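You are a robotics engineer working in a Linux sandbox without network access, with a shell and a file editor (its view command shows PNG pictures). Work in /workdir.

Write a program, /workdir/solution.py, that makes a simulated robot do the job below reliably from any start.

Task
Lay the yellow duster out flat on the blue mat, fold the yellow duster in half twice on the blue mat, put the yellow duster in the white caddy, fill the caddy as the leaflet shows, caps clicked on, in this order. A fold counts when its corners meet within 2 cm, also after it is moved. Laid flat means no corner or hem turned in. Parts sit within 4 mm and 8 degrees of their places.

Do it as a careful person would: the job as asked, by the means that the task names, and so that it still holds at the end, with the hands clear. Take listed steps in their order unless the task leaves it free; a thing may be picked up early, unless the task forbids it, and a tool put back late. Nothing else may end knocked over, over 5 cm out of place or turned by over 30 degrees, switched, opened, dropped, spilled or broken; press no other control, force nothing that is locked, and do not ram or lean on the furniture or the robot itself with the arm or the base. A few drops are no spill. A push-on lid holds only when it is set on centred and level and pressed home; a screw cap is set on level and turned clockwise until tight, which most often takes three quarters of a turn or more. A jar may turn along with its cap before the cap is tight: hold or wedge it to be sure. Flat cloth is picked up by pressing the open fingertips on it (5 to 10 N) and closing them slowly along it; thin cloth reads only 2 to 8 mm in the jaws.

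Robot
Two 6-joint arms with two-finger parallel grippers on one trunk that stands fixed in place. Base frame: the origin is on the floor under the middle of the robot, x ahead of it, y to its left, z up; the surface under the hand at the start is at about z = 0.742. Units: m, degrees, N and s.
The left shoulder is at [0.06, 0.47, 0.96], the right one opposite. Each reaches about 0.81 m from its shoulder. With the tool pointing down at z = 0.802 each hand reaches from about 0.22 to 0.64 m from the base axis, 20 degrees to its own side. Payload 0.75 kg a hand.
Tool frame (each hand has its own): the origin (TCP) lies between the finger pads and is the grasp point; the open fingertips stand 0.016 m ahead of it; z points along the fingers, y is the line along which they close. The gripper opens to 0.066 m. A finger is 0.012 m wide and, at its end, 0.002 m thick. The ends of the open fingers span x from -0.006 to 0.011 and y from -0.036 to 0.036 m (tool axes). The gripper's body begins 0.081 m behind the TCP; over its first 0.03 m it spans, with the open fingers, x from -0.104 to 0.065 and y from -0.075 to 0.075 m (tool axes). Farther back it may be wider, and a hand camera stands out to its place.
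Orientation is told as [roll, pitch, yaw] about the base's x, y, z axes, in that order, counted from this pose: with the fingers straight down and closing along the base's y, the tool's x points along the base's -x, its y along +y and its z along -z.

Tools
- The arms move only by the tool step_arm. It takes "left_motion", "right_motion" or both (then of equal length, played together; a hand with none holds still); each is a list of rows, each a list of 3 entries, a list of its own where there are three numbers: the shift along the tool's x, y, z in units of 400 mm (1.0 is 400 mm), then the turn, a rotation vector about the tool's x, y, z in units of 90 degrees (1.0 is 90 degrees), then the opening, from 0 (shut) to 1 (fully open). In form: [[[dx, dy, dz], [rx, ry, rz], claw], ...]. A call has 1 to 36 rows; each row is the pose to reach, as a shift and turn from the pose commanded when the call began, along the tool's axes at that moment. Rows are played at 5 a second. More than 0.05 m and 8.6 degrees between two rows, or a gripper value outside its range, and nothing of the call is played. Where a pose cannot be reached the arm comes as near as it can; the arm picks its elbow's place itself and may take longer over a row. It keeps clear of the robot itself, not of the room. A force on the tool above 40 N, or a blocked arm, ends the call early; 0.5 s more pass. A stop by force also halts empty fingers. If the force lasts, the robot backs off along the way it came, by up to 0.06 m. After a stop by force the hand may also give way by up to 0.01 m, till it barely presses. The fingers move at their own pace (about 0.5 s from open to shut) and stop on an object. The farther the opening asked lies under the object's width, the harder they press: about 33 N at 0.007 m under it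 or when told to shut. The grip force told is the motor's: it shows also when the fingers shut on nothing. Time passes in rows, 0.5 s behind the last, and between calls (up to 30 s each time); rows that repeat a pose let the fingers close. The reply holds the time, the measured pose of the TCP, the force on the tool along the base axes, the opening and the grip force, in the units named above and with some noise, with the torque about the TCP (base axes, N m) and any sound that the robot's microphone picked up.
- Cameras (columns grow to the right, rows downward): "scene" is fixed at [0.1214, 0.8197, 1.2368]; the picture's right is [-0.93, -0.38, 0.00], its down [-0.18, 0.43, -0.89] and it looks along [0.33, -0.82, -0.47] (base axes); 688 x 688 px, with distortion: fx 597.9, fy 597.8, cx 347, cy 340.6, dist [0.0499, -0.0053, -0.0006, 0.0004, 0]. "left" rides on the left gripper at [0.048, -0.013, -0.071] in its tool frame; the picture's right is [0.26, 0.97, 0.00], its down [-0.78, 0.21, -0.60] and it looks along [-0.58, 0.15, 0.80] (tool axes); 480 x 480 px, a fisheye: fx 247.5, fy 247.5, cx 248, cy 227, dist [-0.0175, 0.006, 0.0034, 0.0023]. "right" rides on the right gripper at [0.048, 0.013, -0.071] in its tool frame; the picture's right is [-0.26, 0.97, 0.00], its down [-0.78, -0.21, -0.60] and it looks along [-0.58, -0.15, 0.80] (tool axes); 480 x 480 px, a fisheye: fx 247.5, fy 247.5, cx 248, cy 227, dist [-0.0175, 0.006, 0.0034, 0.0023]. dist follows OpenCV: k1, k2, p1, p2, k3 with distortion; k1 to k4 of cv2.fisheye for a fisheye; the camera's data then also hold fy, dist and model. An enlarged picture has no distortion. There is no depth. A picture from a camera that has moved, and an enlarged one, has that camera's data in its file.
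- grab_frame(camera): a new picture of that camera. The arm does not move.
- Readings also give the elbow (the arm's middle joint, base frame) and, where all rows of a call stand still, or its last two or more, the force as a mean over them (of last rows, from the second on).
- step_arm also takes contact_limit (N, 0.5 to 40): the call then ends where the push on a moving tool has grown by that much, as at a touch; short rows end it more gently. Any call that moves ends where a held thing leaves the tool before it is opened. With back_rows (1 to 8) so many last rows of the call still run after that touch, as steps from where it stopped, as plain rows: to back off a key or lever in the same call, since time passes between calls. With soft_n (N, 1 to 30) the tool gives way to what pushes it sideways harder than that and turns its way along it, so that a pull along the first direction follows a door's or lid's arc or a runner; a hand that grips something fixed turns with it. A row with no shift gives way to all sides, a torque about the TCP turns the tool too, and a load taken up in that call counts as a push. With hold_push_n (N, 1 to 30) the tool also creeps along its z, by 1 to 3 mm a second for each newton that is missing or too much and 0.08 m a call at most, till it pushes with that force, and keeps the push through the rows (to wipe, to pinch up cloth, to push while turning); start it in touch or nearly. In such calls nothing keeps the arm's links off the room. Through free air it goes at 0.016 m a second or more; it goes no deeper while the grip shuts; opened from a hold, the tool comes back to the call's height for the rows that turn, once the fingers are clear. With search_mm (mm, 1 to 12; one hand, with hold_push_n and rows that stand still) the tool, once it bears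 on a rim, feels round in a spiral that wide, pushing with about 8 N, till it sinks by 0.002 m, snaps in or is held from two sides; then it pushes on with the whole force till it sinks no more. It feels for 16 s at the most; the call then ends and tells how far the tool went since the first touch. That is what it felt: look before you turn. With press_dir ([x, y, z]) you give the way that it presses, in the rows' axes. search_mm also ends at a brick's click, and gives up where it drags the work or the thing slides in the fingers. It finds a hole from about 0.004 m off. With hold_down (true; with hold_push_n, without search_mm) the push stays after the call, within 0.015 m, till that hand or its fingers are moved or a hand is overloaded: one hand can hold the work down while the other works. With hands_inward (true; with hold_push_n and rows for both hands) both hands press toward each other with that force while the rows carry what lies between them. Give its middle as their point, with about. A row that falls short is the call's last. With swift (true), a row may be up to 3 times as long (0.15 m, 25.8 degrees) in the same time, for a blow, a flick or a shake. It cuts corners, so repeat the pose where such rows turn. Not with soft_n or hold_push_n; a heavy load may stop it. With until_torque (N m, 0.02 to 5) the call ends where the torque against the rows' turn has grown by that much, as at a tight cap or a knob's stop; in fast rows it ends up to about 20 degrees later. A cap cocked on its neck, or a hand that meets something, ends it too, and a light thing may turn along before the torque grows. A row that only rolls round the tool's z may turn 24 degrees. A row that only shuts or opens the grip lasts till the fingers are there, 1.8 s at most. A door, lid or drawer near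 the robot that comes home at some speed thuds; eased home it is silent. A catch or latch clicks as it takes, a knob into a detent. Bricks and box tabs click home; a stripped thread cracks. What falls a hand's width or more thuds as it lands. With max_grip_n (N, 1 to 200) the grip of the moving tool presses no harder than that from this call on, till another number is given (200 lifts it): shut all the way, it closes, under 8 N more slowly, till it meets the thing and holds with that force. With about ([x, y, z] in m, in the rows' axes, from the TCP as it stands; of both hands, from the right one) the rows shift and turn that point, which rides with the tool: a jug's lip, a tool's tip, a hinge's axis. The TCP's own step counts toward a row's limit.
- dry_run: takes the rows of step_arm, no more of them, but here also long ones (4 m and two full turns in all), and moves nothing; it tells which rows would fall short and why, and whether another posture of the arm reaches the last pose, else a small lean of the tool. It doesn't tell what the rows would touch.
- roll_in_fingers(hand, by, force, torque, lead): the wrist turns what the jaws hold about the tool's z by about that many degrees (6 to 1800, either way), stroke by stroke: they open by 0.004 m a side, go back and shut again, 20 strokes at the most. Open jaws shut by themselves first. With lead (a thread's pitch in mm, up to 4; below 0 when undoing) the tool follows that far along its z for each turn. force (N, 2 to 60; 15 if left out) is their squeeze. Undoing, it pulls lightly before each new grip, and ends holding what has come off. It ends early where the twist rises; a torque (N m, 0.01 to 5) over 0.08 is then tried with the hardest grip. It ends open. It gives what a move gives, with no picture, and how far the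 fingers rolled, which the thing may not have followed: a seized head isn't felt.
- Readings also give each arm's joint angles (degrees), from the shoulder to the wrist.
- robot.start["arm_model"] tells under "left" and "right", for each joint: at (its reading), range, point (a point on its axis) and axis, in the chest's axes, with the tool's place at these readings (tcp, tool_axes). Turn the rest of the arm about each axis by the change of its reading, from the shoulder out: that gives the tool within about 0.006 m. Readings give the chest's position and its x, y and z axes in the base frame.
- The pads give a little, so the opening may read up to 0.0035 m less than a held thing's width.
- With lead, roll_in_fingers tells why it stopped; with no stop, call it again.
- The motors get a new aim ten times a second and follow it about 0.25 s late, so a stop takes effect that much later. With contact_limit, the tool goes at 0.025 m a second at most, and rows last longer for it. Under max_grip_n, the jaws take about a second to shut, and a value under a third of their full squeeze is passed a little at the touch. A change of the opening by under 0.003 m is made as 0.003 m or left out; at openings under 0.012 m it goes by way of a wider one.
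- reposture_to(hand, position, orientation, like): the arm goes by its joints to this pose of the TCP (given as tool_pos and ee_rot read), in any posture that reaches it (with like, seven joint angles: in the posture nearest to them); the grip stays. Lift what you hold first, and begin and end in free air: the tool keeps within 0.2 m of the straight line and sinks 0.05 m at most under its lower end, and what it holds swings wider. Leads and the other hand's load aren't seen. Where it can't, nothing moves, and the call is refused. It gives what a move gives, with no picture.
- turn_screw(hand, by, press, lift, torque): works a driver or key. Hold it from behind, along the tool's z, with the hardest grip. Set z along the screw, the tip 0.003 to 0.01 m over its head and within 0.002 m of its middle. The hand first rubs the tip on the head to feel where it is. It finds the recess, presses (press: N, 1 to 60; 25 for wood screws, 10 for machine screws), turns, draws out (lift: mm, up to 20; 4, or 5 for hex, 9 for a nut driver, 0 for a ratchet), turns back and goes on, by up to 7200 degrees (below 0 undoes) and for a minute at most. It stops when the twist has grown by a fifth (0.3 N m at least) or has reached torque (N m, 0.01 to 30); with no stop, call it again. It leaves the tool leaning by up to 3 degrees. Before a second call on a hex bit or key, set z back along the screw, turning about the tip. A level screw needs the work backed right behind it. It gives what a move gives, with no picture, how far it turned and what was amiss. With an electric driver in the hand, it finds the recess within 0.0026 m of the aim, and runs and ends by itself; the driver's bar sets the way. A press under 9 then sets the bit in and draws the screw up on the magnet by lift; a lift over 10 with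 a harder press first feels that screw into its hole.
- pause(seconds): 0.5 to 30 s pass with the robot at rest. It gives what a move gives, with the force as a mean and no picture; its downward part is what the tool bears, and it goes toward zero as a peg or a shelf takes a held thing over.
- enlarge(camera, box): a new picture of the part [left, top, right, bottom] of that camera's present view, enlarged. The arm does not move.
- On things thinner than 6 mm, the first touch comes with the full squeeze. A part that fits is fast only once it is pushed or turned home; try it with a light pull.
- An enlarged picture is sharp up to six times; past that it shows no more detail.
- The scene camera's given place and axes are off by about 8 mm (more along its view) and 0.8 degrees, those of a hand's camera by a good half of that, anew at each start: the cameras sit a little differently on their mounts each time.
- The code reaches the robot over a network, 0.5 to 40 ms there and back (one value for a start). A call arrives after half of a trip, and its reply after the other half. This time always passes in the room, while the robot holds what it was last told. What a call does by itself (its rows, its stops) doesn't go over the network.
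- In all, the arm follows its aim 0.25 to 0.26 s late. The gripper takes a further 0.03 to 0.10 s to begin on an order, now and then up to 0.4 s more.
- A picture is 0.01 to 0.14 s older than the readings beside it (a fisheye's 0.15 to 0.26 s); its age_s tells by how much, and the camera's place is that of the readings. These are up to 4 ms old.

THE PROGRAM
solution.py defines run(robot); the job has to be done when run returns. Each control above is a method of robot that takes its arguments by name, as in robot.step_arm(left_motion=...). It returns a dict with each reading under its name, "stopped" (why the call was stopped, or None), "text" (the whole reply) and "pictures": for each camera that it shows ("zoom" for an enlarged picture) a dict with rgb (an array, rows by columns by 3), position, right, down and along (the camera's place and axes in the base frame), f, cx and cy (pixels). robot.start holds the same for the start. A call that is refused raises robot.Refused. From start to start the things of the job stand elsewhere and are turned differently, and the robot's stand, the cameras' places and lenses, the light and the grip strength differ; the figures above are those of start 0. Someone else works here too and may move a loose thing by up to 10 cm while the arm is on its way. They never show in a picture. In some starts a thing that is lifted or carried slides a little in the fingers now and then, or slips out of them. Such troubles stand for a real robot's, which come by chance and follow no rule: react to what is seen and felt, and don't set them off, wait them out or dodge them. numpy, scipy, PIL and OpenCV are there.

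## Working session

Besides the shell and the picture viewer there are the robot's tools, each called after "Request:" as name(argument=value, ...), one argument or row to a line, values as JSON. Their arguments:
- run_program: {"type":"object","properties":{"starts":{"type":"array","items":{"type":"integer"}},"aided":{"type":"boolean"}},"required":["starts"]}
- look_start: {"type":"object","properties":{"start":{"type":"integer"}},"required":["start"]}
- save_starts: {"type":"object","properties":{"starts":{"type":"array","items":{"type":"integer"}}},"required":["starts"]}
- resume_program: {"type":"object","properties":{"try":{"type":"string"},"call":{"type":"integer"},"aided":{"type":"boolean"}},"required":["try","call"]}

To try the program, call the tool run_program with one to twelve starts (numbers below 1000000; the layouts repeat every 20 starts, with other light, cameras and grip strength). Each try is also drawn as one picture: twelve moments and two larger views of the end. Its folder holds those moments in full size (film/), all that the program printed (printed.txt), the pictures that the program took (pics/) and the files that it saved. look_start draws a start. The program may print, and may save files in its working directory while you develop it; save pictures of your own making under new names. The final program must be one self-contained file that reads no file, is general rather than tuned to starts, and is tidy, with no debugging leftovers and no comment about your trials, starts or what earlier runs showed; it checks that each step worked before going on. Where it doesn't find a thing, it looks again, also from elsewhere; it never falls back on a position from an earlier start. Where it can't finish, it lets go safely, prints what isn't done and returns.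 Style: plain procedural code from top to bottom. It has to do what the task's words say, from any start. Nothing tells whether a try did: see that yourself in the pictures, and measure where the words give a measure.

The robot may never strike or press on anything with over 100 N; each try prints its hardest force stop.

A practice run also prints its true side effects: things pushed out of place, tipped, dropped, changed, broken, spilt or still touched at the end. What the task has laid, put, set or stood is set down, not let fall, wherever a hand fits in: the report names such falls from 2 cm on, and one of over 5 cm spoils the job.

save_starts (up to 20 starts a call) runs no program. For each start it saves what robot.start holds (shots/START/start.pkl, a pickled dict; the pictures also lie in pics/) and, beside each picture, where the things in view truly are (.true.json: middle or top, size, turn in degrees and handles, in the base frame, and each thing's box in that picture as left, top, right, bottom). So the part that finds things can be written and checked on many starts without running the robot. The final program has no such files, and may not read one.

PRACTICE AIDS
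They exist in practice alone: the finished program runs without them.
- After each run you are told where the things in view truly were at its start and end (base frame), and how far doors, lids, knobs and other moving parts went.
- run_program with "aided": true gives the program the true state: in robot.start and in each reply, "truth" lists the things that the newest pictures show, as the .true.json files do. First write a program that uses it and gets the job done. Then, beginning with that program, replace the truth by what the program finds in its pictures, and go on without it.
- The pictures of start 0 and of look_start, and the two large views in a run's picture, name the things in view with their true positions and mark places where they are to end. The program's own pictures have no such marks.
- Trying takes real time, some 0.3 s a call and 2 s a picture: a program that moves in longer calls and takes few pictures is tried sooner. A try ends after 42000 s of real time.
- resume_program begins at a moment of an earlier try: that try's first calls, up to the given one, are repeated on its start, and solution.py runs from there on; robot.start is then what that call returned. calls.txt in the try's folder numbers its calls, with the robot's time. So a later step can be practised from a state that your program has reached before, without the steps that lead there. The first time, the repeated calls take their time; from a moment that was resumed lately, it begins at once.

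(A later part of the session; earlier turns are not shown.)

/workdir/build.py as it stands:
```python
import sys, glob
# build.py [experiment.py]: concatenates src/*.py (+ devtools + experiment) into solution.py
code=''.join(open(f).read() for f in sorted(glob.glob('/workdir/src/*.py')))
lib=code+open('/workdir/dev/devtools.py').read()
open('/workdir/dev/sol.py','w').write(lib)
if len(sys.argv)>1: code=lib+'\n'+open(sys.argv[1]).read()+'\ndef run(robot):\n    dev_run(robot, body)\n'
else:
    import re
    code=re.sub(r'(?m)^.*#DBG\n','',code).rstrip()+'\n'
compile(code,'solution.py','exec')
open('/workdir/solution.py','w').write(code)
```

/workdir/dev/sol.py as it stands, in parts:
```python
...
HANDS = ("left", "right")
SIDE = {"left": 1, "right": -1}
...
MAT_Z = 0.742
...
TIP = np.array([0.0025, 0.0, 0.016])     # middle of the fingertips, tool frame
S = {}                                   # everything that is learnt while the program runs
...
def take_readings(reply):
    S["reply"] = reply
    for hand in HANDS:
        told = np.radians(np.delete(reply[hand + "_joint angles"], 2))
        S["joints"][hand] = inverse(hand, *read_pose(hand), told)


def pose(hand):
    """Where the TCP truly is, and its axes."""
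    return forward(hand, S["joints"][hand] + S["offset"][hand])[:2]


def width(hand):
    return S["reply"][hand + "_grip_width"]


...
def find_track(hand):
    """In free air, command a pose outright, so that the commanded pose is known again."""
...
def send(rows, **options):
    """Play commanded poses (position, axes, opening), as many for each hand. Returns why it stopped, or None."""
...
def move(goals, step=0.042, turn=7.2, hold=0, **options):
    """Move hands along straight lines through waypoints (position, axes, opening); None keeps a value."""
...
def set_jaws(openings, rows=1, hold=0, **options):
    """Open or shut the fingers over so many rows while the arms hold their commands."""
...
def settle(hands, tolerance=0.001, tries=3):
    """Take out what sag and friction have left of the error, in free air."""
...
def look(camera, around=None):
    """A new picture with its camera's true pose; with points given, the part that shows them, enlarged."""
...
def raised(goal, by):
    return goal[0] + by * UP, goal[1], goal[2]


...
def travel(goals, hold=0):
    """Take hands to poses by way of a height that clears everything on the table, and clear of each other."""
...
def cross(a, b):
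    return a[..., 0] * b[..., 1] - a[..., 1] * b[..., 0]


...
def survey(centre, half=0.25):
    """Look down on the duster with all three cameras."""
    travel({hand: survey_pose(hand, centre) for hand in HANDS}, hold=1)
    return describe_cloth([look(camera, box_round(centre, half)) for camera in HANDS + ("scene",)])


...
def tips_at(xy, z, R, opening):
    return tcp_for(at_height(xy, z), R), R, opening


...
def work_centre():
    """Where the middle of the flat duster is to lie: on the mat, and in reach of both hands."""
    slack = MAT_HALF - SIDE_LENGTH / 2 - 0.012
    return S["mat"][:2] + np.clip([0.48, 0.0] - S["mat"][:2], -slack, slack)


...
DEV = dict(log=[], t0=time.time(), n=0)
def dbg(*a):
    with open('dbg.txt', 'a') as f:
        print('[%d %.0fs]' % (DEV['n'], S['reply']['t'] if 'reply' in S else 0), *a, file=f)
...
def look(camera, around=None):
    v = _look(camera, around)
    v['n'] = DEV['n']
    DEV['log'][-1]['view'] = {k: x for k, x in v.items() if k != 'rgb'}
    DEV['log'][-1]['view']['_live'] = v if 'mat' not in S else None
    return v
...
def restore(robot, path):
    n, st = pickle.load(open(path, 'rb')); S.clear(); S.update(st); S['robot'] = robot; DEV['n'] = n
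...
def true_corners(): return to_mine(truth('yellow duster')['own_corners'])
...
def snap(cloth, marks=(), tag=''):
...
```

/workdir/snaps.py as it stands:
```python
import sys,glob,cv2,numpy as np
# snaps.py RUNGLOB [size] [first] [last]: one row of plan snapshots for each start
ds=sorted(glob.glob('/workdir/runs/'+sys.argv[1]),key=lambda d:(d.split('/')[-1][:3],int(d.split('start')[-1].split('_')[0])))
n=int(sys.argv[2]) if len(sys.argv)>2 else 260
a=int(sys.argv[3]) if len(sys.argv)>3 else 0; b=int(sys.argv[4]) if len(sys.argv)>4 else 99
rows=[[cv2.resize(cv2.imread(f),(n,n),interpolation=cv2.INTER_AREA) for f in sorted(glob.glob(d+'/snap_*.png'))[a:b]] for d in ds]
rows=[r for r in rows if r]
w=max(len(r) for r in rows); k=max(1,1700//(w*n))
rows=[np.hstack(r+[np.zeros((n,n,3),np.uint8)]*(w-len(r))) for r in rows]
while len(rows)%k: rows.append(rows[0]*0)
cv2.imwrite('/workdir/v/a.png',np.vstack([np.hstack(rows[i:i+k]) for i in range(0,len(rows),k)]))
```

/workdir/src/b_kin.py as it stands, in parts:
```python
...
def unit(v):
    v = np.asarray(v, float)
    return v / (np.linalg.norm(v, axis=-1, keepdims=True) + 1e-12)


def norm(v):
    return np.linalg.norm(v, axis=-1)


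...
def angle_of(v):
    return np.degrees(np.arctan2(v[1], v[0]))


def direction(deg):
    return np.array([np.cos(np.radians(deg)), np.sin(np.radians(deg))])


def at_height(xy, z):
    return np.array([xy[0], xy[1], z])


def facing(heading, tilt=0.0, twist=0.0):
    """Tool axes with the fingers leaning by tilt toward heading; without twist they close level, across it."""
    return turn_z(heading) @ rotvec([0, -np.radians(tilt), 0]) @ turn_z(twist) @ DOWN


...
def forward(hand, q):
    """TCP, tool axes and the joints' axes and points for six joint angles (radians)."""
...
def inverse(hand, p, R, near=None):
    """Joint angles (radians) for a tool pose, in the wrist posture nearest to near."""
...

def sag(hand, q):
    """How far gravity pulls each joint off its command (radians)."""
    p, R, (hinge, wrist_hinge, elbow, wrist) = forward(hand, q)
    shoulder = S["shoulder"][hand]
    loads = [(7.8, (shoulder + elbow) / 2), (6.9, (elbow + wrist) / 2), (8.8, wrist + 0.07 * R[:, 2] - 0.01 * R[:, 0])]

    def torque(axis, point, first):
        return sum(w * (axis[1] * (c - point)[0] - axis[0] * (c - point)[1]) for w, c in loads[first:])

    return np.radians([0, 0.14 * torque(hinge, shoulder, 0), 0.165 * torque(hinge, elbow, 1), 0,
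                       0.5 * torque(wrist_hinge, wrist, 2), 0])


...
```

View /workdir/v/a.png

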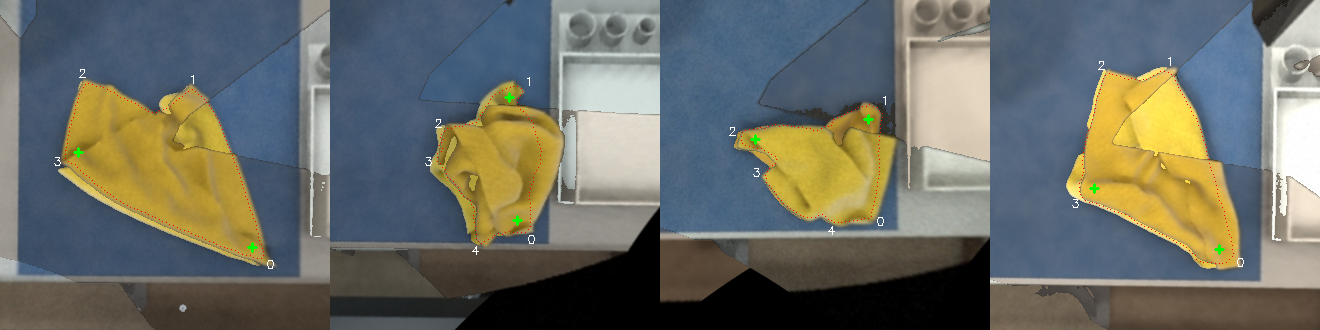

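Request:
run_program(
  starts=[0,1,4,8,9,12],
  aided=true,
)

```text
start 0: the program ran to its end; ended at 154 s after 95 calls; force stops 0; side effects: none; picture: runs/006_start0/film.png
truly, at the start (base frame, m): yellow duster middle [0.327, 0.369, 0.758], its own corners [[0.385, 0.414, 0.741], [0.435, 0.328, 0.741], [0.224, 0.361, 0.745], [0.305, 0.459, 0.746]], 26% lying open; blue mat top [0.466, 0.01, 0.742], turned -90.0 degrees; white caddy top [0.419, -0.325, 0.745], turned -90.0 degrees; screen mist bottle middle [0.575, 0.375, 0.79], turned 123.0 degrees; swab tube middle [0.727, 0.25, 0.781], turned -96.0 degrees; lens brush middle [0.638, 0.394, 0.783], turned -24.0 degrees; air blower middle [0.509, 0.355, 0.797], turned -179.0 degrees; bottle cap middle [0.666, 0.273, 0.755], turned -170.0 degrees; tube cap middle [0.523, 0.292, 0.747], turned -34.0 degrees; white caddy middle [0.456, -0.325, 0.755], turned -90.0 degrees
truly, at the end (base frame, m): yellow duster middle [0.547, -0.003, 0.754], its own corners [[0.513, -0.068, 0.743], [0.598, -0.197, 0.743], [0.421, 0.009, 0.743], [0.625, 0.169, 0.766]], 51% lying open; blue mat top [0.466, 0.01, 0.742], turned -90.0 degrees; white caddy top [0.419, -0.325, 0.745], turned -90.0 degrees; screen mist bottle middle [0.575, 0.375, 0.79], turned 123.0 degrees; swab tube middle [0.727, 0.25, 0.781], turned -96.0 degrees; lens brush middle [0.638, 0.394, 0.783], turned -24.0 degrees; air blower middle [0.509, 0.355, 0.797], turned -179.0 degrees; bottle cap middle [0.666, 0.273, 0.755], turned -170.0 degrees; tube cap middle [0.523, 0.292, 0.747], turned -34.0 degrees; white caddy middle [0.456, -0.325, 0.755], turned -90.0 degrees

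start 1: the program ran to its end; ended at 139 s after 95 calls; force stops 0; side effects: none; picture: runs/006_start1/film.png
truly, at the start (base frame, m): yellow duster middle [0.426, 0.451, 0.761], its own corners [[0.469, 0.486, 0.741], [0.521, 0.429, 0.743], [0.393, 0.472, 0.794], [0.363, 0.538, 0.742]], 19% lying open; blue mat top [0.566, 0.11, 0.742], turned -90.0 degrees; white caddy top [0.519, -0.225, 0.745], turned -90.0 degrees; screen mist bottle middle [0.572, 0.397, 0.79], turned 58.0 degrees; swab tube middle [0.649, 0.429, 0.781], turned -156.0 degrees; lens brush middle [0.647, 0.492, 0.783], turned -173.0 degrees; air blower middle [0.758, 0.528, 0.797], turned -164.0 degrees; bottle cap middle [0.671, 0.367, 0.755], turned 152.0 degrees; tube cap middle [0.742, 0.429, 0.747], turned -61.0 degrees; white caddy middle [0.556, -0.225, 0.755], turned -90.0 degrees
truly, at the end (base frame, m): yellow duster middle [0.59, 0.067, 0.749], its own corners [[0.536, 0.071, 0.759], [0.591, 0.171, 0.754], [0.4, 0.07, 0.744], [0.641, -0.021, 0.768]], 53% lying open; blue mat top [0.566, 0.11, 0.742], turned -90.0 degrees; white caddy top [0.519, -0.225, 0.745], turned -90.0 degrees; screen mist bottle middle [0.572, 0.397, 0.79], turned 58.0 degrees; swab tube middle [0.649, 0.429, 0.781], turned -156.0 degrees; lens brush middle [0.647, 0.492, 0.783], turned -173.0 degrees; air blower middle [0.758, 0.528, 0.797], turned -164.0 degrees; bottle cap middle [0.671, 0.367, 0.755], turned 152.0 degrees; tube cap middle [0.742, 0.429, 0.747], turned -61.0 degrees; white caddy middle [0.556, -0.225, 0.755], turned -90.0 degrees

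start 4: the program ran to its end; ended at 146 s after 96 calls; force stops 0; side effects: none; picture: runs/006_start4/film.png
truly, at the start (base frame, m): yellow duster middle [0.377, 0.344, 0.763], its own corners [[0.417, 0.397, 0.741], [0.471, 0.322, 0.741], [0.352, 0.367, 0.794], [0.338, 0.429, 0.741]], 18% lying open; blue mat top [0.516, 0.01, 0.742], turned -90.0 degrees; white caddy top [0.469, -0.325, 0.745], turned -90.0 degrees; screen mist bottle middle [0.608, 0.275, 0.79], turned 16.0 degrees; swab tube middle [0.449, 0.261, 0.781], turned 13.0 degrees; lens brush middle [0.52, 0.33, 0.783], turned -29.0 degrees; air blower middle [0.712, 0.345, 0.797], turned 56.0 degrees; bottle cap middle [0.636, 0.366, 0.755], turned 69.0 degrees; tube cap middle [0.582, 0.41, 0.747], turned -145.0 degrees
truly, at the end (base frame, m): yellow duster middle [0.563, -0.032, 0.75], its own corners [[0.667, 0.13, 0.77], [0.41, 0.009, 0.756], [0.494, -0.191, 0.765], [0.472, -0.073, 0.745]], 47% lying open; blue mat top [0.516, 0.01, 0.742], turned -90.0 degrees; white caddy top [0.469, -0.325, 0.745], turned -90.0 degrees; screen mist bottle middle [0.608, 0.275, 0.79], turned 16.0 degrees; swab tube middle [0.449, 0.261, 0.781], turned 13.0 degrees; lens brush middle [0.52, 0.33, 0.783], turned -29.0 degrees; air blower middle [0.712, 0.345, 0.797], turned 56.0 degrees; bottle cap middle [0.636, 0.366, 0.755], turned 69.0 degrees; tube cap middle [0.582, 0.41, 0.747], turned -145.0 degrees

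start 8: the program ran to its end; ended at 144 s after 95 calls; force stops 0; side effects: none; picture: runs/006_start8/film.png
truly, at the start (base frame, m): yellow duster middle [0.329, 0.267, 0.76], its own corners [[0.38, 0.299, 0.741], [0.428, 0.242, 0.743], [0.284, 0.29, 0.787], [0.293, 0.365, 0.741]], 20% lying open; blue mat top [0.466, -0.09, 0.742], turned -90.0 degrees; white caddy top [0.419, -0.425, 0.745], turned -90.0 degrees; screen mist bottle middle [0.674, 0.309, 0.79], turned 121.0 degrees; swab tube middle [0.469, 0.2, 0.781], turned 88.0 degrees; lens brush middle [0.621, 0.323, 0.783], turned -102.0 degrees; air blower middle [0.605, 0.249, 0.797], turned 89.0 degrees; bottle cap middle [0.714, 0.254, 0.755], turned -151.0 degrees; tube cap middle [0.583, 0.164, 0.747], turned -101.0 degrees; white caddy middle [0.456, -0.425, 0.755], turned -90.0 degrees
truly, at the end (base frame, m): yellow duster middle [0.494, 0.036, 0.753], its own corners [[0.543, 0.15, 0.741], [0.349, -0.065, 0.754], [0.349, 0.08, 0.779], [0.537, 0.118, 0.747]], 36% lying open; blue mat top [0.466, -0.09, 0.742], turned -90.0 degrees; white caddy top [0.419, -0.425, 0.745], turned -90.0 degrees; screen mist bottle middle [0.674, 0.309, 0.79], turned 121.0 degrees; swab tube middle [0.469, 0.2, 0.781], turned 88.0 degrees; lens brush middle [0.621, 0.323, 0.783], turned -102.0 degrees; air blower middle [0.605, 0.249, 0.797], turned 89.0 degrees; bottle cap middle [0.714, 0.254, 0.755], turned -151.0 degrees; tube cap middle [0.583, 0.164, 0.747], turned -101.0 degrees

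start 9: the program ran to its end; ended at 152 s after 94 calls; force stops 0; side effects: none; picture: runs/006_start9/film.png
truly, at the start (base frame, m): yellow duster middle [0.384, 0.365, 0.762], its own corners [[0.45, 0.443, 0.742], [0.481, 0.326, 0.741], [0.329, 0.384, 0.778], [0.327, 0.454, 0.741]], 21% lying open; blue mat top [0.516, 0.01, 0.742], turned -90.0 degrees; white caddy top [0.469, -0.325, 0.745], turned -90.0 degrees; screen mist bottle middle [0.621, 0.29, 0.79], turned 157.0 degrees; swab tube middle [0.716, 0.288, 0.781], turned 123.0 degrees; lens brush middle [0.511, 0.352, 0.783], turned 109.0 degrees; air blower middle [0.696, 0.416, 0.797], turned 129.0 degrees; bottle cap middle [0.605, 0.409, 0.755], turned 113.0 degrees; tube cap middle [0.543, 0.305, 0.747], turned -71.0 degrees
truly, at the end (base frame, m): yellow duster middle [0.557, -0.008, 0.747], its own corners [[0.381, 0.043, 0.752], [0.645, 0.157, 0.743], [0.49, -0.085, 0.743], [0.554, -0.149, 0.743]], 60% lying open; blue mat top [0.516, 0.01, 0.742], turned -90.0 degrees; white caddy top [0.469, -0.325, 0.745], turned -90.0 degrees; screen mist bottle middle [0.621, 0.29, 0.79], turned 157.0 degrees; swab tube middle [0.716, 0.288, 0.781], turned 123.0 degrees; lens brush middle [0.511, 0.352, 0.783], turned 109.0 degrees; air blower middle [0.696, 0.416, 0.797], turned 129.0 degrees; bottle cap middle [0.605, 0.409, 0.755], turned 113.0 degrees; tube cap middle [0.543, 0.305, 0.747], turned -71.0 degrees

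start 12: the program ran to its end; ended at 146 s after 96 calls; force stops 0; side effects: none; picture: runs/006_start12/film.png
truly, at the start (base frame, m): yellow duster middle [0.324, 0.448, 0.757], its own corners [[0.375, 0.491, 0.741], [0.434, 0.437, 0.741], [0.258, 0.448, 0.741], [0.286, 0.546, 0.741]], 26% lying open; blue mat top [0.466, 0.11, 0.742], turned -90.0 degrees; white caddy top [0.419, -0.225, 0.745], turned -90.0 degrees; screen mist bottle middle [0.476, 0.442, 0.79], turned -44.0 degrees; swab tube middle [0.631, 0.5, 0.781], turned 171.0 degrees; lens brush middle [0.702, 0.44, 0.783], turned -3.0 degrees; air blower middle [0.565, 0.443, 0.797], turned -157.0 degrees; bottle cap middle [0.733, 0.329, 0.755], turned 178.0 degrees; tube cap middle [0.553, 0.359, 0.747], turned -178.0 degrees; white caddy middle [0.456, -0.225, 0.755], turned -90.0 degrees
truly, at the end (base frame, m): yellow duster middle [0.479, 0.166, 0.755], its own corners [[0.419, 0.206, 0.753], [0.627, 0.186, 0.748], [0.424, 0.184, 0.744], [0.306, 0.171, 0.743]], 41% lying open; blue mat top [0.466, 0.11, 0.742], turned -90.0 degrees; white caddy top [0.419, -0.225, 0.745], turned -90.0 degrees; screen mist bottle middle [0.476, 0.442, 0.79], turned -44.0 degrees; swab tube middle [0.631, 0.5, 0.781], turned 171.0 degrees; lens brush middle [0.702, 0.44, 0.783], turned -3.0 degrees; air blower middle [0.565, 0.443, 0.797], turned -157.0 degrees; bottle cap middle [0.733, 0.329, 0.755], turned 178.0 degrees; tube cap middle [0.553, 0.359, 0.747], turned -178.0 degrees; white caddy middle [0.456, -0.225, 0.755], turned -90.0 degrees
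```

```bash
cd /workdir && python3 snaps.py '006_*' 300 && for s in 0 9 12; do cut -c1-230 runs/006_start$s/dbg.txt | grep -v -E "CHECK|pressed"; done; tail -qn1 runs/006_*/dbg.txt
```

```text
[33 37s] pinched ('left', 0.0081, 14.3)
[34 38s] lifted ('left', 0.0018, 32.8)
[36 47s] hang 0.0018
[36 47s] hang open 0.14 top 1.209 [[0.286, -0.15, 0.915], [0.292, -0.175, 0.826], [0.326, -0.113, 0.954], [0.302, -0.11, 1.194]]
[48 64s] STOP stopped in row 4 (right hand): the held thing left the tool; the commanded pose is now the measured one
[48 67s] pinched ('left', 0.0055, 0.9) ('right', 0.0057, 0.0)
[49 68s] lifted ('left', 0.0021, 33.2) ('right', 0.0021, 32.6)
[49 68s] span 0.33533889169794934 skew -33.40967986293015 way gap 0.1858974112198215
[51 71s] STOP stopped in row 2 (right hand): the force on the tool changed by as much as was asked; the commanded pose now lies on the row's line, as far along as the tool got
[51 73s] stretched 0.33225230704121284 stopped in row 2 (right hand): the force on the tool changed by as much as was asked; the commanded pose now lies on the row's line, as far along as the tool got (0.0021, [-2.0, 3.5, -4.1]) (
[54 75s] hang open 0.26 top 1.106 [[0.261, -0.014, 0.862], [0.268, -0.183, 1.082], [0.262, 0.025, 0.915], [0.292, 0.197, 1.081]]
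[55 79s] laid (0.0021, array([ 0.1, -0.4, -4.3])) (0.0021, array([ 0.6,  0.9, -1.4]))
[65 98s] pinched ('left', 0.0013, 33.3) ('right', 0.0062, 5.5)
[66 100s] lifted ('left', 0.0013, 33.0) ('right', 0.0021, 33.2)
[66 100s] span 0.27006677374892907 skew -43.154739620733096 way gap 0.13451791085791417
[68 103s] STOP stopped in row 2 (left hand): the force on the tool changed by as much as was asked; the commanded pose now lies on the row's line, as far along as the tool got
[68 104s] stretched 0.26630261529056626 stopped in row 2 (left hand): the force on the tool changed by as much as was asked; the commanded pose now lies on the row's line, as far along as the tool got (0.0013, [-2.0, 4.7, -4.8]) (
[71 107s] hang open 0.2 top 1.1 [[0.25, -0.147, 1.095], [0.3, -0.148, 0.85], [0.259, -0.091, 1.037], [0.244, 0.145, 1.049]]
[72 110s] laid (0.0013, array([ 4.9, -0.8,  3.8])) (0.0021, array([4. , 1.4, 2.9]))
[82 136s] pinched ('left', 0.0021, 29.0) ('right', 0.0018, 33.3)
[83 137s] lifted ('left', 0.0021, 28.9) ('right', 0.0018, 32.8)
[83 137s] span 0.2947345390920629 skew -30.317777305385277 way gap 0.14697181672287057
[85 141s] STOP stopped in row 2 (right hand): the force on the tool changed by as much as was asked; the commanded pose now lies on the row's line, as far along as the tool got
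[85 142s] stretched 0.2939033291236669 stopped in row 2 (right hand): the force on the tool changed by as much as was asked; the commanded pose now lies on the row's line, as far along as the tool got (0.0021, [-0.8, 3.8, -2.0]) (
[88 144s] hang open 0.28 top 1.107 [[0.372, -0.046, 0.915], [0.278, -0.173, 1.094], [0.33, 0.012, 0.858], [0.252, 0.156, 1.09]]
[89 148s] laid (0.0021, array([-1.4,  0.5, -2.4])) (0.0018, array([ 0.8, -0.8, -0.3]))
[95 154s] end open 0.51 top 0.798 [[0.513, -0.069, 0.743], [0.597, -0.199, 0.743], [0.421, 0.009, 0.743], [0.627, 0.167, 0.766]]
[95 154s] wall 1216
[34 38s] pinched ('left', 0.0056, 3.2)
[35 38s] STOP stopped in row 3 (left hand): the held thing left the tool; the commanded pose is now the measured one
[35 39s] lifted ('left', 0.0, 19.3)
[37 48s] hang 0.0
[37 48s] hang open 0.23 top 0.807 [[0.452, 0.435, 0.742], [0.48, 0.318, 0.741], [0.299, 0.383, 0.741], [0.329, 0.455, 0.742]]
[50 71s] pinched ('left', 0.0026, 23.9)
[51 72s] lifted ('left', 0.0026, 24.4)
[53 79s] hang 0.0026
[53 79s] hang open 0.13 top 1.206 [[0.25, -0.121, 0.994], [0.301, -0.178, 1.202], [0.317, -0.153, 0.911], [0.34, -0.087, 0.818]]
[64 103s] pinched ('left', 0.0081, 10.6) ('right', 0.0, 19.0)
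[65 104s] lifted ('left', 0.0081, 10.1) ('right', 0.0, 18.7)
[65 104s] span 0.19667661104555517 skew -19.29621425291873 way gap 0.09098375086401228
[67 108s] STOP stopped in row 2 (left hand): the force on the tool changed by as much as was asked; the commanded pose now lies on the row's line, as far along as the tool got
[67 109s] stretched 0.19317813790177873 stopped in row 2 (left hand): the force on the tool changed by as much as was asked; the commanded pose now lies on the row's line, as far along as the tool got (0.0081, [-2.3, 3.9, -2.8]) (
[70 111s] hang open 0.15 top 1.109 [[0.314, 0.108, 0.863], [0.277, 0.076, 1.097], [0.247, 0.11, 0.823], [0.212, 0.086, 0.728]]
[71 115s] laid (0.0081, array([ 0.2,  0.7, -1.1])) (0.0, array([-0.9,  1. , -2.1]))
[81 134s] pinched ('left', 0.0052, 2.9) ('right', 0.0089, 15.5)
[82 135s] lifted ('left', 0.0022, 23.7) ('right', 0.0041, 4.4)
[82 135s] span 0.2920348525902047 skew -73.15817506076635 way gap 0.1326287603802416
[84 138s] STOP stopped in row 2 (left hand): the force on the tool changed by as much as was asked; the commanded pose now lies on the row's line, as far along as the tool got
[84 140s] stretched 0.2866576609318205 stopped in row 2 (left hand): the force on the tool changed by as much as was asked; the commanded pose now lies on the row's line, as far along as the tool got (0.0022, [-0.7, 4.2, -2.7]) (0
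[87 142s] hang open 0.15 top 1.108 [[0.233, 0.067, 0.879], [0.284, 0.141, 1.077], [0.26, -0.079, 0.946], [0.303, -0.172, 0.988]]
[88 146s] laid (0.0022, array([ 0.4,  2.7, -1.8])) (0.0037, array([ 1.4, -0.9, -1.3]))
[94 151s] end open 0.6 top 0.769 [[0.375, 0.036, 0.752], [0.641, 0.147, 0.743], [0.483, -0.093, 0.743], [0.546, -0.157, 0.743]]
[94 151s] wall 1019
[34 35s] pinched ('left', 0.0026, 22.3)
[35 36s] lifted ('left', 0.0026, 21.7)
[37 45s] hang 0.0026
[37 45s] hang open 0.16 top 1.206 [[0.276, -0.051, 0.93], [0.305, -0.086, 1.2], [0.276, -0.062, 0.923], [0.267, 0.029, 0.81]]
[49 68s] pinched ('left', 0.0024, 22.0) ('right', 0.0, 13.6)
[50 69s] lifted ('left', 0.0024, 22.3) ('right', 0.0, 13.3)
[50 69s] span 0.2717784325453095 skew -39.39123625417585 way gap 0.14048310832087552
[52 72s] STOP stopped in row 2 (right hand): the force on the tool changed by as much as was asked; the commanded pose now lies on the row's line, as far along as the tool got
[52 74s] stretched 0.2693113339846966 stopped in row 2 (right hand): the force on the tool changed by as much as was asked; the commanded pose now lies on the row's line, as far along as the tool got (0.0024, [-1.7, 3.1, -3.0]) (0
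[55 76s] hang open 0.17 top 1.101 [[0.278, 0.228, 0.825], [0.273, 0.206, 1.081], [0.285, 0.217, 0.824], [0.318, 0.109, 0.744]]
[56 80s] laid (0.0024, array([ 0.6,  2.7, -1.8])) (0.0, array([-1.2, -1.8, -2.3]))
[66 92s] STOP stopped in row 4 (right hand): the held thing left the tool; the commanded pose is now the measured one
[66 95s] pinched ('left', 0.0066, 0.6) ('right', 0.0063, 0.4)
[67 96s] lifted ('left', 0.0026, 19.9) ('right', 0.0026, 21.3)
[67 96s] span 0.3260005931515829 skew -72.61441260457508 way gap 0.18687048862106137
[69 99s] STOP stopped in row 2 (right hand): the force on the tool changed by as much as was asked; the commanded pose now lies on the row's line, as far along as the tool got
[69 100s] stretched 0.3169774737712279 stopped in row 2 (right hand): the force on the tool changed by as much as was asked; the commanded pose now lies on the row's line, as far along as the tool got (0.0026, [-1.1, 2.5, -2.5]) (
[72 103s] hang open 0.21 top 1.106 [[0.255, 0.082, 0.892], [0.263, 0.237, 1.082], [0.267, 0.037, 0.913], [0.267, -0.11, 1.06]]
[73 107s] laid (0.0026, array([ 0.7,  2.6, -1.1])) (0.0024, array([ 4. , -1.3,  1.7]))
[83 127s] pinched ('left', 0.0063, 5.7) ('right', 0.0, 17.5)
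[84 129s] lifted ('left', 0.0022, 22.3) ('right', 0.0, 16.9)
[84 129s] span 0.24604646608310127 skew -50.82401514110049 way gap 0.11474840306130932
[86 132s] STOP stopped in row 2 (right hand): the force on the tool changed by as much as was asked; the commanded pose now lies on the row's line, as far along as the tool got
[86 133s] stretched 0.242693574907845 stopped in row 2 (right hand): the force on the tool changed by as much as was asked; the commanded pose now lies on the row's line, as far along as the tool got (0.0024, [-1.4, 4.1, -3.1]) (0
[89 136s] hang open 0.14 top 1.109 [[0.304, 0.212, 0.841], [0.276, 0.187, 1.075], [0.309, 0.189, 0.847], [0.229, 0.155, 0.741]]
[90 139s] laid (0.0024, array([ 0.9,  1.6, -2.9])) (0.0, array([0. , 0.9, 2.3]))
[96 145s] end open 0.41 top 0.778 [[0.409, 0.208, 0.753], [0.618, 0.189, 0.748], [0.415, 0.186, 0.744], [0.297, 0.171, 0.743]]
[96 145s] wall 1061
[95 154s] wall 1216
[95 139s] wall 1146
[96 145s] wall 1061
[96 146s] wall 1170
[95 144s] wall 989
[94 151s] wall 1019
```

View /workdir/v/a.png

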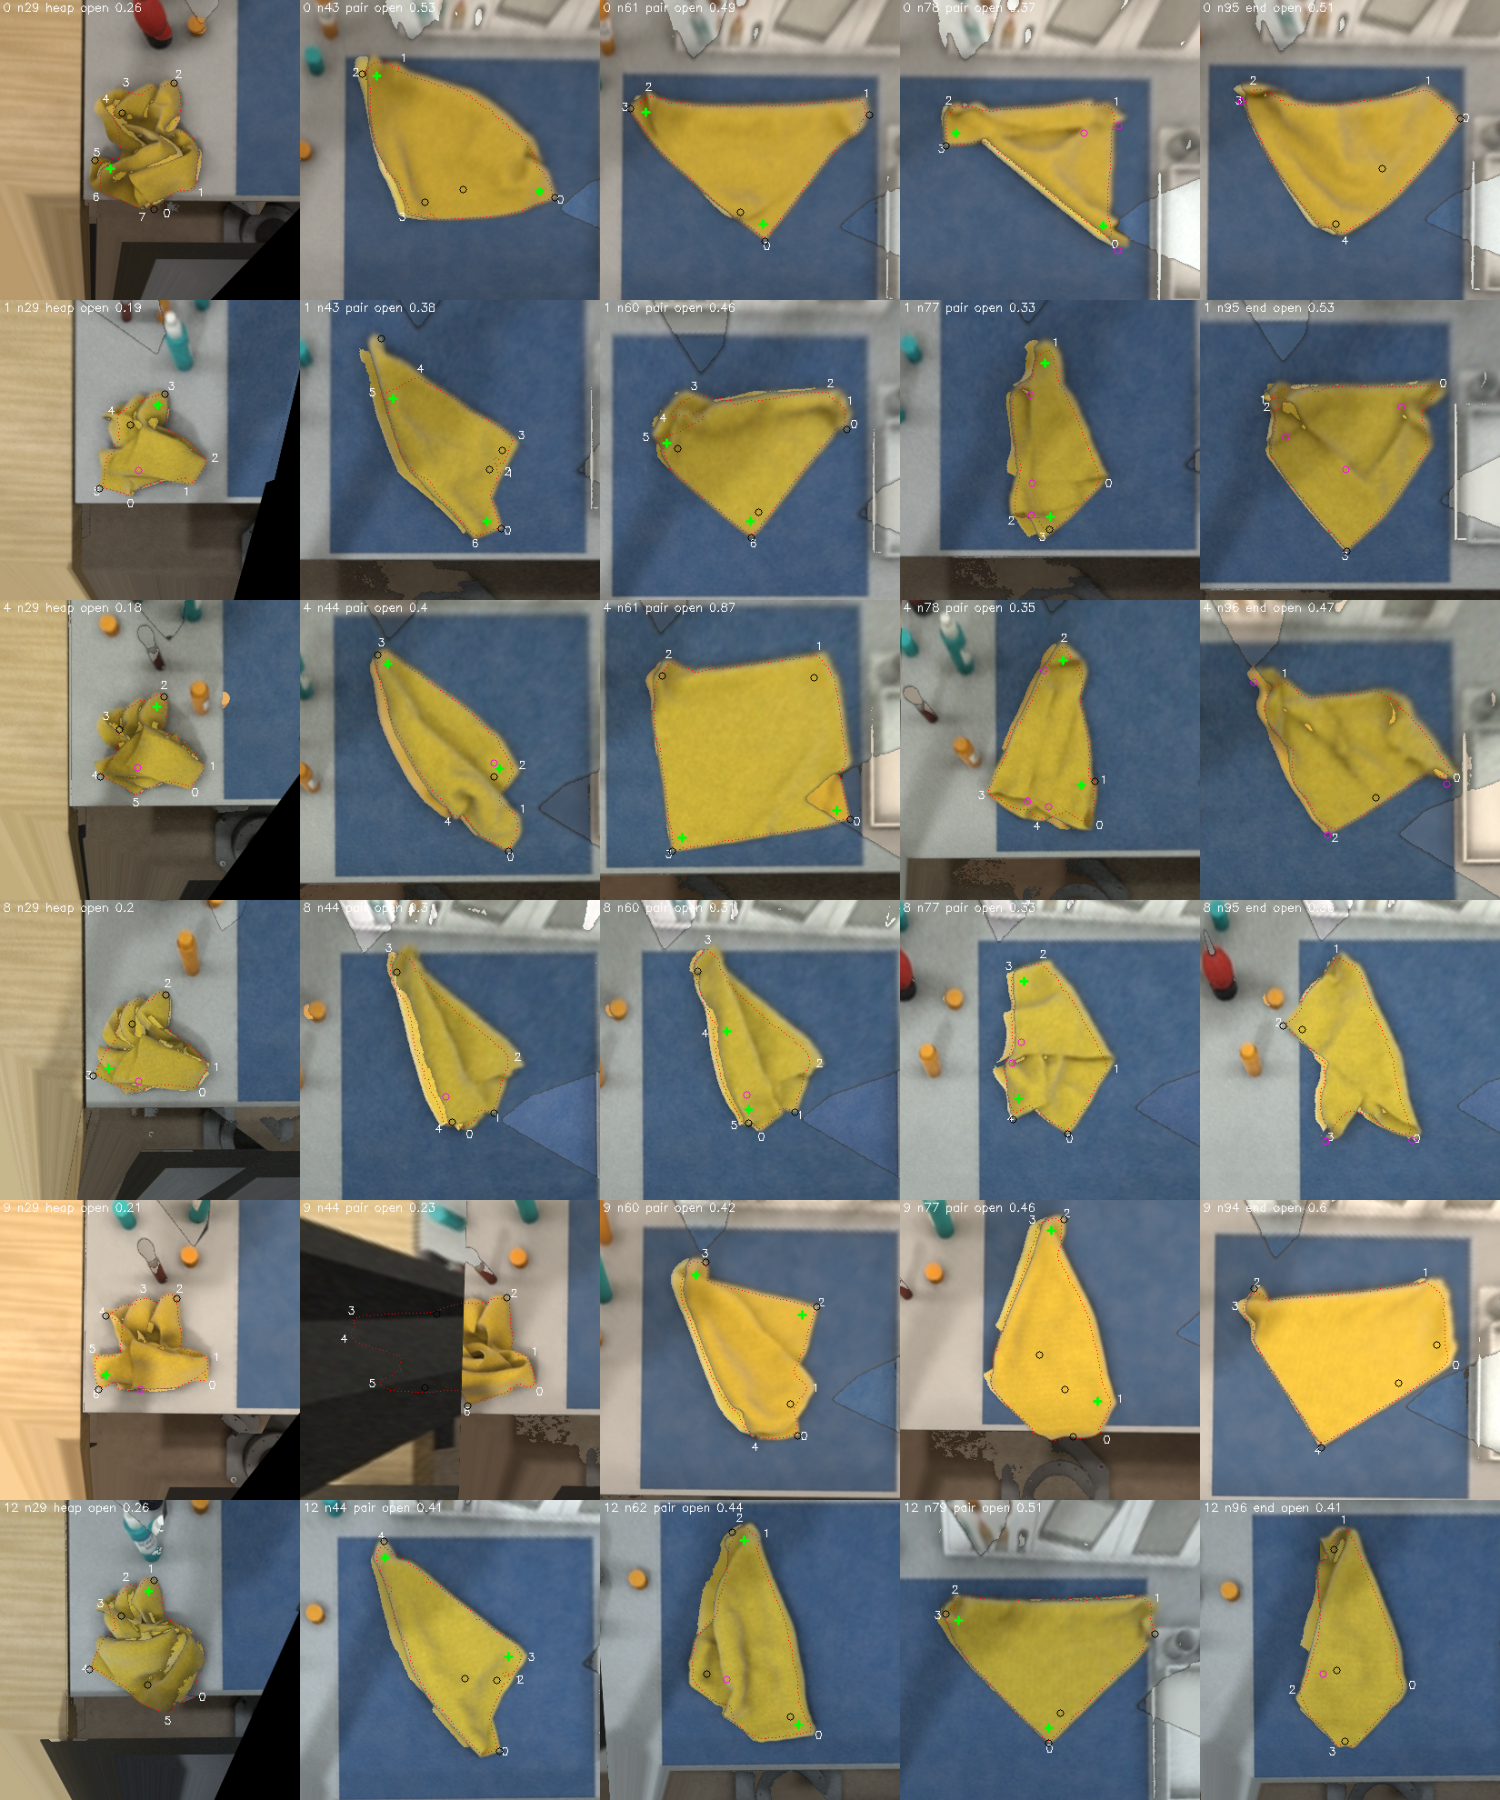

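```bash
cd /workdir && cat > dev/t7.py <<'E'
import sys; sys.path.insert(0,'/workdir/dev')
from sol import *
import glob
for d in sorted(glob.glob('runs/006_*')):
    log,st=pickle.load(open(d+'/log.pkl','rb')); S.clear(); S.update(st)
    for i,e in enumerate(log):
        if e['call']!='step_arm': continue
        for h in HANDS:
            m=e['kw'].get(h+'_motion')
            if m and len(m)>=6 and m[-1][2]==0 and m[0][2]>0.2:
                a=log[i-1]; out=[]
                for x in (log[i-2],a,e):
                    S['reply']=x; take_readings(x); p,R=pose(h); out.append((p+R@TIP)[2]-MAT_Z)
                tilt=np.degrees(np.arccos(-R[2,2]))
                print(d[5:],e['n'],h[0],'tilt %2.0f lean %4.1f'%(tilt,np.degrees(R[2,1])),'z',(np.array(out)*1000).round(1),'Fz',log[i-2][h+'_force'][2],a[h+'_force'][2],e[h+'_force'][2],'w0',a[h+'_grip_width'],'w',e[h+'_grip_width'],e[h+'_grip_force'],log[i+1][h+'_grip_width'],'dt',round(e['t']-a['t'],1),'S' if e['stopped'] else '')
E
python3 dev/t7.py
```

```text
006_start0 33 l tilt  1 lean -0.0 z [11.5 -1.2 -1.5] Fz 2.6 33.8 26.5 w0 0.0312 w 0.0081 14.3 0.0018 dt 6.7 
006_start0 48 l tilt 29 lean  0.3 z [11.3  1.5  1.1] Fz 1.5 1.2 -0.5 w0 0.0312 w 0.0055 0.9 0.0021 dt 2.3 S
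006_start0 48 r tilt  0 lean  0.3 z [11.3 -2.9 -2.6] Fz 1.6 5.3 1.5 w0 0.0304 w 0.0057 0.0 0.0021 dt 2.3 S
006_start0 65 l tilt 21 lean  0.5 z [12.7 -0.5 -0.6] Fz 2.2 5.8 5.8 w0 0.032 w 0.0013 33.3 0.0013 dt 7.3 
006_start0 65 r tilt 10 lean  0.7 z [12.  -2.2 -1.6] Fz 2.1 5.3 5.9 w0 0.0312 w 0.0062 5.5 0.0021 dt 7.3 
006_start0 82 l tilt 21 lean  0.3 z [13.5 -1.1 -1.7] Fz 2.3 3.6 3.3 w0 0.0299 w 0.0021 29.0 0.0021 dt 13.9 
006_start0 82 r tilt  1 lean  0.5 z [12.2 -1.9 -1.7] Fz 1.4 6.9 7.7 w0 0.0307 w 0.0018 33.3 0.0018 dt 13.9 
006_start1 33 l tilt 21 lean  0.2 z [10.9 -1.3 -1.4] Fz 2.3 9.4 10.3 w0 0.0323 w 0.002 33.3 0.002 dt 2.9 
006_start1 47 l tilt 10 lean  0.3 z [11.8 -0.9 -0.8] Fz 2.1 6.8 6.0 w0 0.0323 w 0.002 33.4 0.002 dt 3.0 
006_start1 47 r tilt 26 lean  0.9 z [12.3  0.4  0.4] Fz 2.2 3.2 3.2 w0 0.0303 w 0.0024 32.9 0.0024 dt 3.0 
006_start1 64 l tilt  5 lean  0.1 z [12.1 -1.4 -1.2] Fz 1.0 6.4 6.2 w0 0.0303 w 0.0092 33.6 0.0088 dt 7.6 
006_start1 64 r tilt 41 lean  0.6 z [13.8  1.7  1.6] Fz 3.5 4.4 4.2 w0 0.0306 w 0.0 21.9 0.0 dt 7.6 
006_start1 82 l tilt 39 lean  0.8 z [11.4  3.9  3.3] Fz 2.2 7.6 5.1 w0 0.0309 w 0.002 33.6 0.002 dt 3.1 
006_start1 82 r tilt 41 lean  0.4 z [8.9 1.8 2.1] Fz 3.6 7.4 5.7 w0 0.033 w 0.002 30.1 0.002 dt 3.1 
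006_start12 34 l tilt 22 lean  0.3 z [12.   0.8  0.8] Fz -4.3 11.9 13.6 w0 0.0315 w 0.0026 22.3 0.0026 dt 2.8 
006_start12 49 l tilt 16 lean  0.6 z [10.3  0.9  0.5] Fz 1.5 6.2 5.4 w0 0.0306 w 0.0024 22.0 0.0024 dt 5.5 
006_start12 49 r tilt 31 lean  0.5 z [9.5 2.3 2.6] Fz 1.9 7.9 7.0 w0 0.0303 w 0.0 13.6 0.0 dt 5.5 
006_start12 66 l tilt 21 lean  0.8 z [11.3  0.6  0.9] Fz 2.0 6.6 1.1 w0 0.0308 w 0.0066 0.6 0.0026 dt 2.8 S
006_start12 66 r tilt 26 lean  0.9 z [10.8  1.3  2.3] Fz 1.9 6.3 1.8 w0 0.0304 w 0.0063 0.4 0.0026 dt 2.8 S
006_start12 83 l tilt 11 lean  0.5 z [11.4  0.1 -0. ] Fz 1.3 7.5 7.7 w0 0.0303 w 0.0063 5.7 0.0022 dt 7.8 
006_start12 83 r tilt 33 lean  1.0 z [11.8  2.1  1.7] Fz 2.2 4.1 4.5 w0 0.0309 w 0.0 17.5 0.0 dt 7.8 
006_start4 34 l tilt 21 lean  0.4 z [10.8 -1.6 -1.8] Fz -2.8 6.9 5.7 w0 0.0331 w 0.0022 31.0 0.0022 dt 2.3 
006_start4 48 l tilt 34 lean  0.2 z [13.4  0.   0.3] Fz 2.6 4.5 3.2 w0 0.0313 w 0.0022 30.9 0.0022 dt 7.6 
006_start4 48 r tilt  8 lean  0.7 z [12.  -1.  -0.7] Fz 1.5 7.1 6.8 w0 0.0306 w 0.0058 4.3 0.0032 dt 7.6 
006_start4 65 l tilt  0 lean -0.4 z [11.5 -1.1 -0.9] Fz 2.6 9.7 2.9 w0 0.032 w 0.0187 1.4 0.0025 dt 1.6 S
006_start4 65 r tilt  0 lean  0.2 z [10.2 -1.2 -1.2] Fz 1.5 13.6 3.7 w0 0.0317 w 0.0176 2.2 0.0 dt 1.6 S
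006_start4 83 l tilt 31 lean  0.6 z [12.   1.9  1.2] Fz -0.1 4.5 4.2 w0 0.0306 w 0.0054 4.0 0.0029 dt 7.2 
006_start4 83 r tilt 36 lean  1.0 z [13.7  2.6  2.4] Fz 3.1 6.5 5.4 w0 0.031 w 0.0022 31.4 0.0018 dt 7.2 
006_start8 34 l tilt  1 lean  0.1 z [12.6 -2.2 -2. ] Fz -4.8 19.2 15.5 w0 0.031 w 0.0023 26.1 0.0021 dt 2.1 
006_start8 50 r tilt  1 lean -0.1 z [ 9.6  1.  -0.1] Fz 1.0 9.4 7.4 w0 0.0308 w 0.0 11.6 0.0 dt 7.0 
006_start8 64 l tilt 41 lean  0.8 z [14.   5.3  5.2] Fz 2.5 5.8 6.2 w0 0.0306 w 0.0021 26.1 0.0019 dt 2.5 
006_start8 64 r tilt 20 lean  1.2 z [12.   2.3  2.3] Fz 2.5 9.0 6.1 w0 0.0315 w 0.0 18.4 0.0 dt 2.5 
006_start8 82 l tilt 39 lean  0.3 z [12.6  4.3  4.4] Fz -1.3 7.1 5.8 w0 0.0329 w 0.0029 19.6 0.0027 dt 2.7 
006_start8 82 r tilt 28 lean  0.9 z [9.6 2.9 1.5] Fz 2.3 9.1 6.3 w0 0.0317 w 0.0 15.0 0.0 dt 2.7 
006_start9 34 l tilt  1 lean -0.4 z [11.4 -1.  -1. ] Fz -2.9 24.1 22.1 w0 0.0311 w 0.0056 3.2 0.0 dt 6.5 
006_start9 50 l tilt 21 lean -0.0 z [10.8 -0.  -0.1] Fz -4.2 8.9 8.9 w0 0.0303 w 0.0026 23.9 0.0026 dt 2.4 
006_start9 64 l tilt 34 lean -0.4 z [12.5  2.5  2.2] Fz 2.2 6.1 5.5 w0 0.0318 w 0.0081 10.6 0.0081 dt 7.4 
006_start9 64 r tilt 31 lean  0.5 z [11.3  0.3  0.5] Fz 1.4 4.3 3.1 w0 0.0318 w 0.0 19.0 0.0 dt 7.4 
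006_start9 81 l tilt 33 lean  0.6 z [13.   2.9  2.1] Fz 3.1 4.2 6.4 w0 0.0333 w 0.0052 2.9 0.0022 dt 6.7 
006_start9 81 r tilt  0 lean  0.4 z [11.5 -2.3 -2.2] Fz 2.2 5.8 6.4 w0 0.0311 w 0.0089 15.5 0.0041 dt 6.7 
```

```bash
cd /workdir && python3 - <<'E'
p='/workdir/src/b_kin.py'; s=open(p).read()
s=s.replace('''def sag(hand, q):''','''def give(hand, p, R):
    """How far the tool gives to a push from below (metres a newton)."""
    hinge, wrist_hinge, elbow, wrist = forward(hand, inverse(hand, p, R))[2]
    levers = [np.cross(axis, p - point)[2] for axis, point in ((hinge, S["shoulder"][hand]), (hinge, elbow), (wrist_hinge, wrist))]
    return np.radians([0.14, 0.165, 0.5]) @ np.square(levers) + 0.0001


def sag(hand, q):''')
open(p,'w').write(s)
E
cat > dev/e5.py <<'E'
def run_no(): return int(os.path.basename(os.getcwd())[:3])
def touch_z(R): return 0.0055*np.hypot(*R[:2,2])-0.001
def close_up(goals,tag):
    ims=[]
    for h,g in goals.items():
        c=pose(h)[0]
        for cam,half in ((h,0.035),('scene',0.05)):
            v=look(cam,c+half*np.array([[1,1,0],[-1,-1,0],[1,-1,0],[-1,1,0],[0,0,-1.0]]))
            ims.append(cv2.resize(v['rgb'],(200,200),interpolation=cv2.INTER_AREA))
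    im=np.hstack(ims); cv2.putText(im,tag,(3,12),0,0.45,(255,255,255),1); cv2.imwrite('cu_%04d.png'%DEV['n'],im[...,::-1])
def trial(kind,opening,tilt,mode,force=8):
    C=true_corners()[:,:2]; cen=C.mean(0); near=C[np.argsort(C[:,0])[:2]]; near=near[np.argsort(-near[:,1])]
    goals={}
    for h,c in zip(HANDS,near):
        s=SIDE[h]; b=unit(cen-c); a=angle_of(b); ex=direction(a+s*45); ey=direction(a-s*45)
        xy,heading={'y':(c+0.015*ex+(opening/2+0.004)*ey,a+s*45),'x':(c+0.015*ey+(opening/2+0.004)*ex,a-s*45),
                    'b':(c+(opening/2+0.008)*b,a+s*90),'p':(c+(opening/2+0.002)*b,a)}[kind]
        R=facing(heading,tilt); goals[h]=tips_at(xy,MAT_Z+touch_z(R),R,opening)
    travel({h:raised(g,0.05) for h,g in goals.items()}) if pose('left')[0][2]>0.9 else move({h:raised(g,0.05) for h,g in goals.items()})
    move({h:raised(g,0.01) for h,g in goals.items()},step=0.025); settle(HANDS,0.0025,1)
    f0={h:S['reply'][h+'_force'][2] for h in HANDS}; t0=S['reply']['t']
    n=int(np.ceil(opening/0.008))
    if mode=='pos':
        move({h:raised(g,-force*give(h,*g[:2])) for h,g in goals.items()},step=0.008,hold=1)
        f1={h:S['reply'][h+'_force'][2] for h in HANDS}
        st=set_jaws({h:0.0 for h in HANDS},rows=n,hold=1)
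    else:
        move({h:raised(g,-0.001) for h,g in goals.items()},step=0.008)
        f1={h:S['reply'][h+'_force'][2] for h in HANDS}
        st=send({h:[(*S['command'][h],o) for o in [opening]*4+list(np.linspace(opening,0,n+1)[1:])+[0]] for h in HANDS},hold_push_n=force)
    f2={h:S['reply'][h+'_force'][2] for h in HANDS}; w={h:width(h) for h in HANDS}; dt=S['reply']['t']-t0
    move({h:(g[0]+[0.02,0,0.07],g[1],0.0) for h,g in goals.items()},step=0.025)
    tag='%s %d t%d %s'%(kind,opening*1000,tilt,mode)
    dbg('TRIAL',tag,'dt %.1f'%dt,*[(h[0],round(f1[h]-f0[h],1),round(f2[h]-f0[h],1),w[h],width(h)) for h in HANDS])
    close_up(goals,tag)
    if mode!='pos':
        for h in HANDS: find_track(h)
    move({h:(g[0]+[0.004,0,0.022],g[1],0.0) for h,g in goals.items()},step=0.025)
    set_jaws({h:0.05 for h in HANDS},rows=1)
    move({h:(g[0]+[0.0,0,0.07],) for h,g in goals.items()},step=0.03)
    D=true_corners(); dbg('   after',[(np.round((D[np.argmin(norm(D[:,:2]-c))]-at_height(c,MAT_Z))*1000)).tolist() for c in near])
def body(robot):
    restore(robot,'/workdir/runs/006_start4/ck_s1.pkl')
    k=run_no()%4
    for args in [[('y',.045,0,'pos'),('y',.045,35,'pos'),('y',.032,0,'pos'),('y',.06,35,'pos')],
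                 [('x',.045,0,'hold'),('x',.045,35,'hold'),('x',.032,0,'hold'),('x',.06,35,'hold')],
                 [('b',.045,0,'pos'),('b',.045,35,'pos'),('b',.032,0,'pos'),('b',.06,35,'pos')],
                 [('p',.045,0,'hold'),('p',.045,35,'hold'),('p',.032,0,'hold'),('p',.06,35,'hold')]][k]:
        trial(*args)
    snap(survey(work_centre()),(),'end')
E
grep CHECK runs/006_start4/dbg.txt; sed -n 59,63p runs/006_start4/calls.txt; python3 build.py dev/e5.py
```

```text
[24 19s] CHECKPOINT cal 24
[44 55s] CHECKPOINT s0 44
[61 88s] CHECKPOINT s1 61
[78 113s] CHECKPOINT s2 78
[96 146s] CHECKPOINT s3 96
59 88.4 s enlarge
60 88.5 s enlarge
61 88.5 s enlarge
62 91.0 s step_arm
63 92.1 s step_arm
```

Request:
resume_program(
  try="006_start4",
  call=61,
  aided=true,
)

```text
start 4: the program ran to its end; ended at 154 s after 61 calls; force stops 0; side effects: none; picture: runs/007_start4/film.png
truly, at the start (base frame, m): yellow duster middle [0.377, 0.344, 0.763], its own corners [[0.417, 0.397, 0.741], [0.471, 0.322, 0.741], [0.352, 0.367, 0.794], [0.338, 0.429, 0.741]], 18% lying open; blue mat top [0.516, 0.01, 0.742], turned -90.0 degrees; white caddy top [0.469, -0.325, 0.745], turned -90.0 degrees; screen mist bottle middle [0.608, 0.275, 0.79], turned 16.0 degrees; swab tube middle [0.449, 0.261, 0.781], turned 13.0 degrees; lens brush middle [0.52, 0.33, 0.783], turned -29.0 degrees; air blower middle [0.712, 0.345, 0.797], turned 56.0 degrees; bottle cap middle [0.636, 0.366, 0.755], turned 69.0 degrees; tube cap middle [0.582, 0.41, 0.747], turned -145.0 degrees
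truly, at the end (base frame, m): yellow duster middle [0.475, -0.025, 0.746], its own corners [[0.3, 0.095, 0.743], [0.609, 0.136, 0.743], [0.608, -0.127, 0.744], [0.348, -0.197, 0.743]], 88% lying open; blue mat top [0.516, 0.01, 0.742], turned -90.0 degrees; white caddy top [0.469, -0.325, 0.745], turned -90.0 degrees; screen mist bottle middle [0.608, 0.275, 0.79], turned 16.0 degrees; swab tube middle [0.449, 0.261, 0.781], turned 13.0 degrees; lens brush middle [0.52, 0.33, 0.783], turned -29.0 degrees; air blower middle [0.712, 0.345, 0.797], turned 56.0 degrees; bottle cap middle [0.636, 0.366, 0.755], turned 69.0 degrees; tube cap middle [0.582, 0.41, 0.747], turned -145.0 degrees
```

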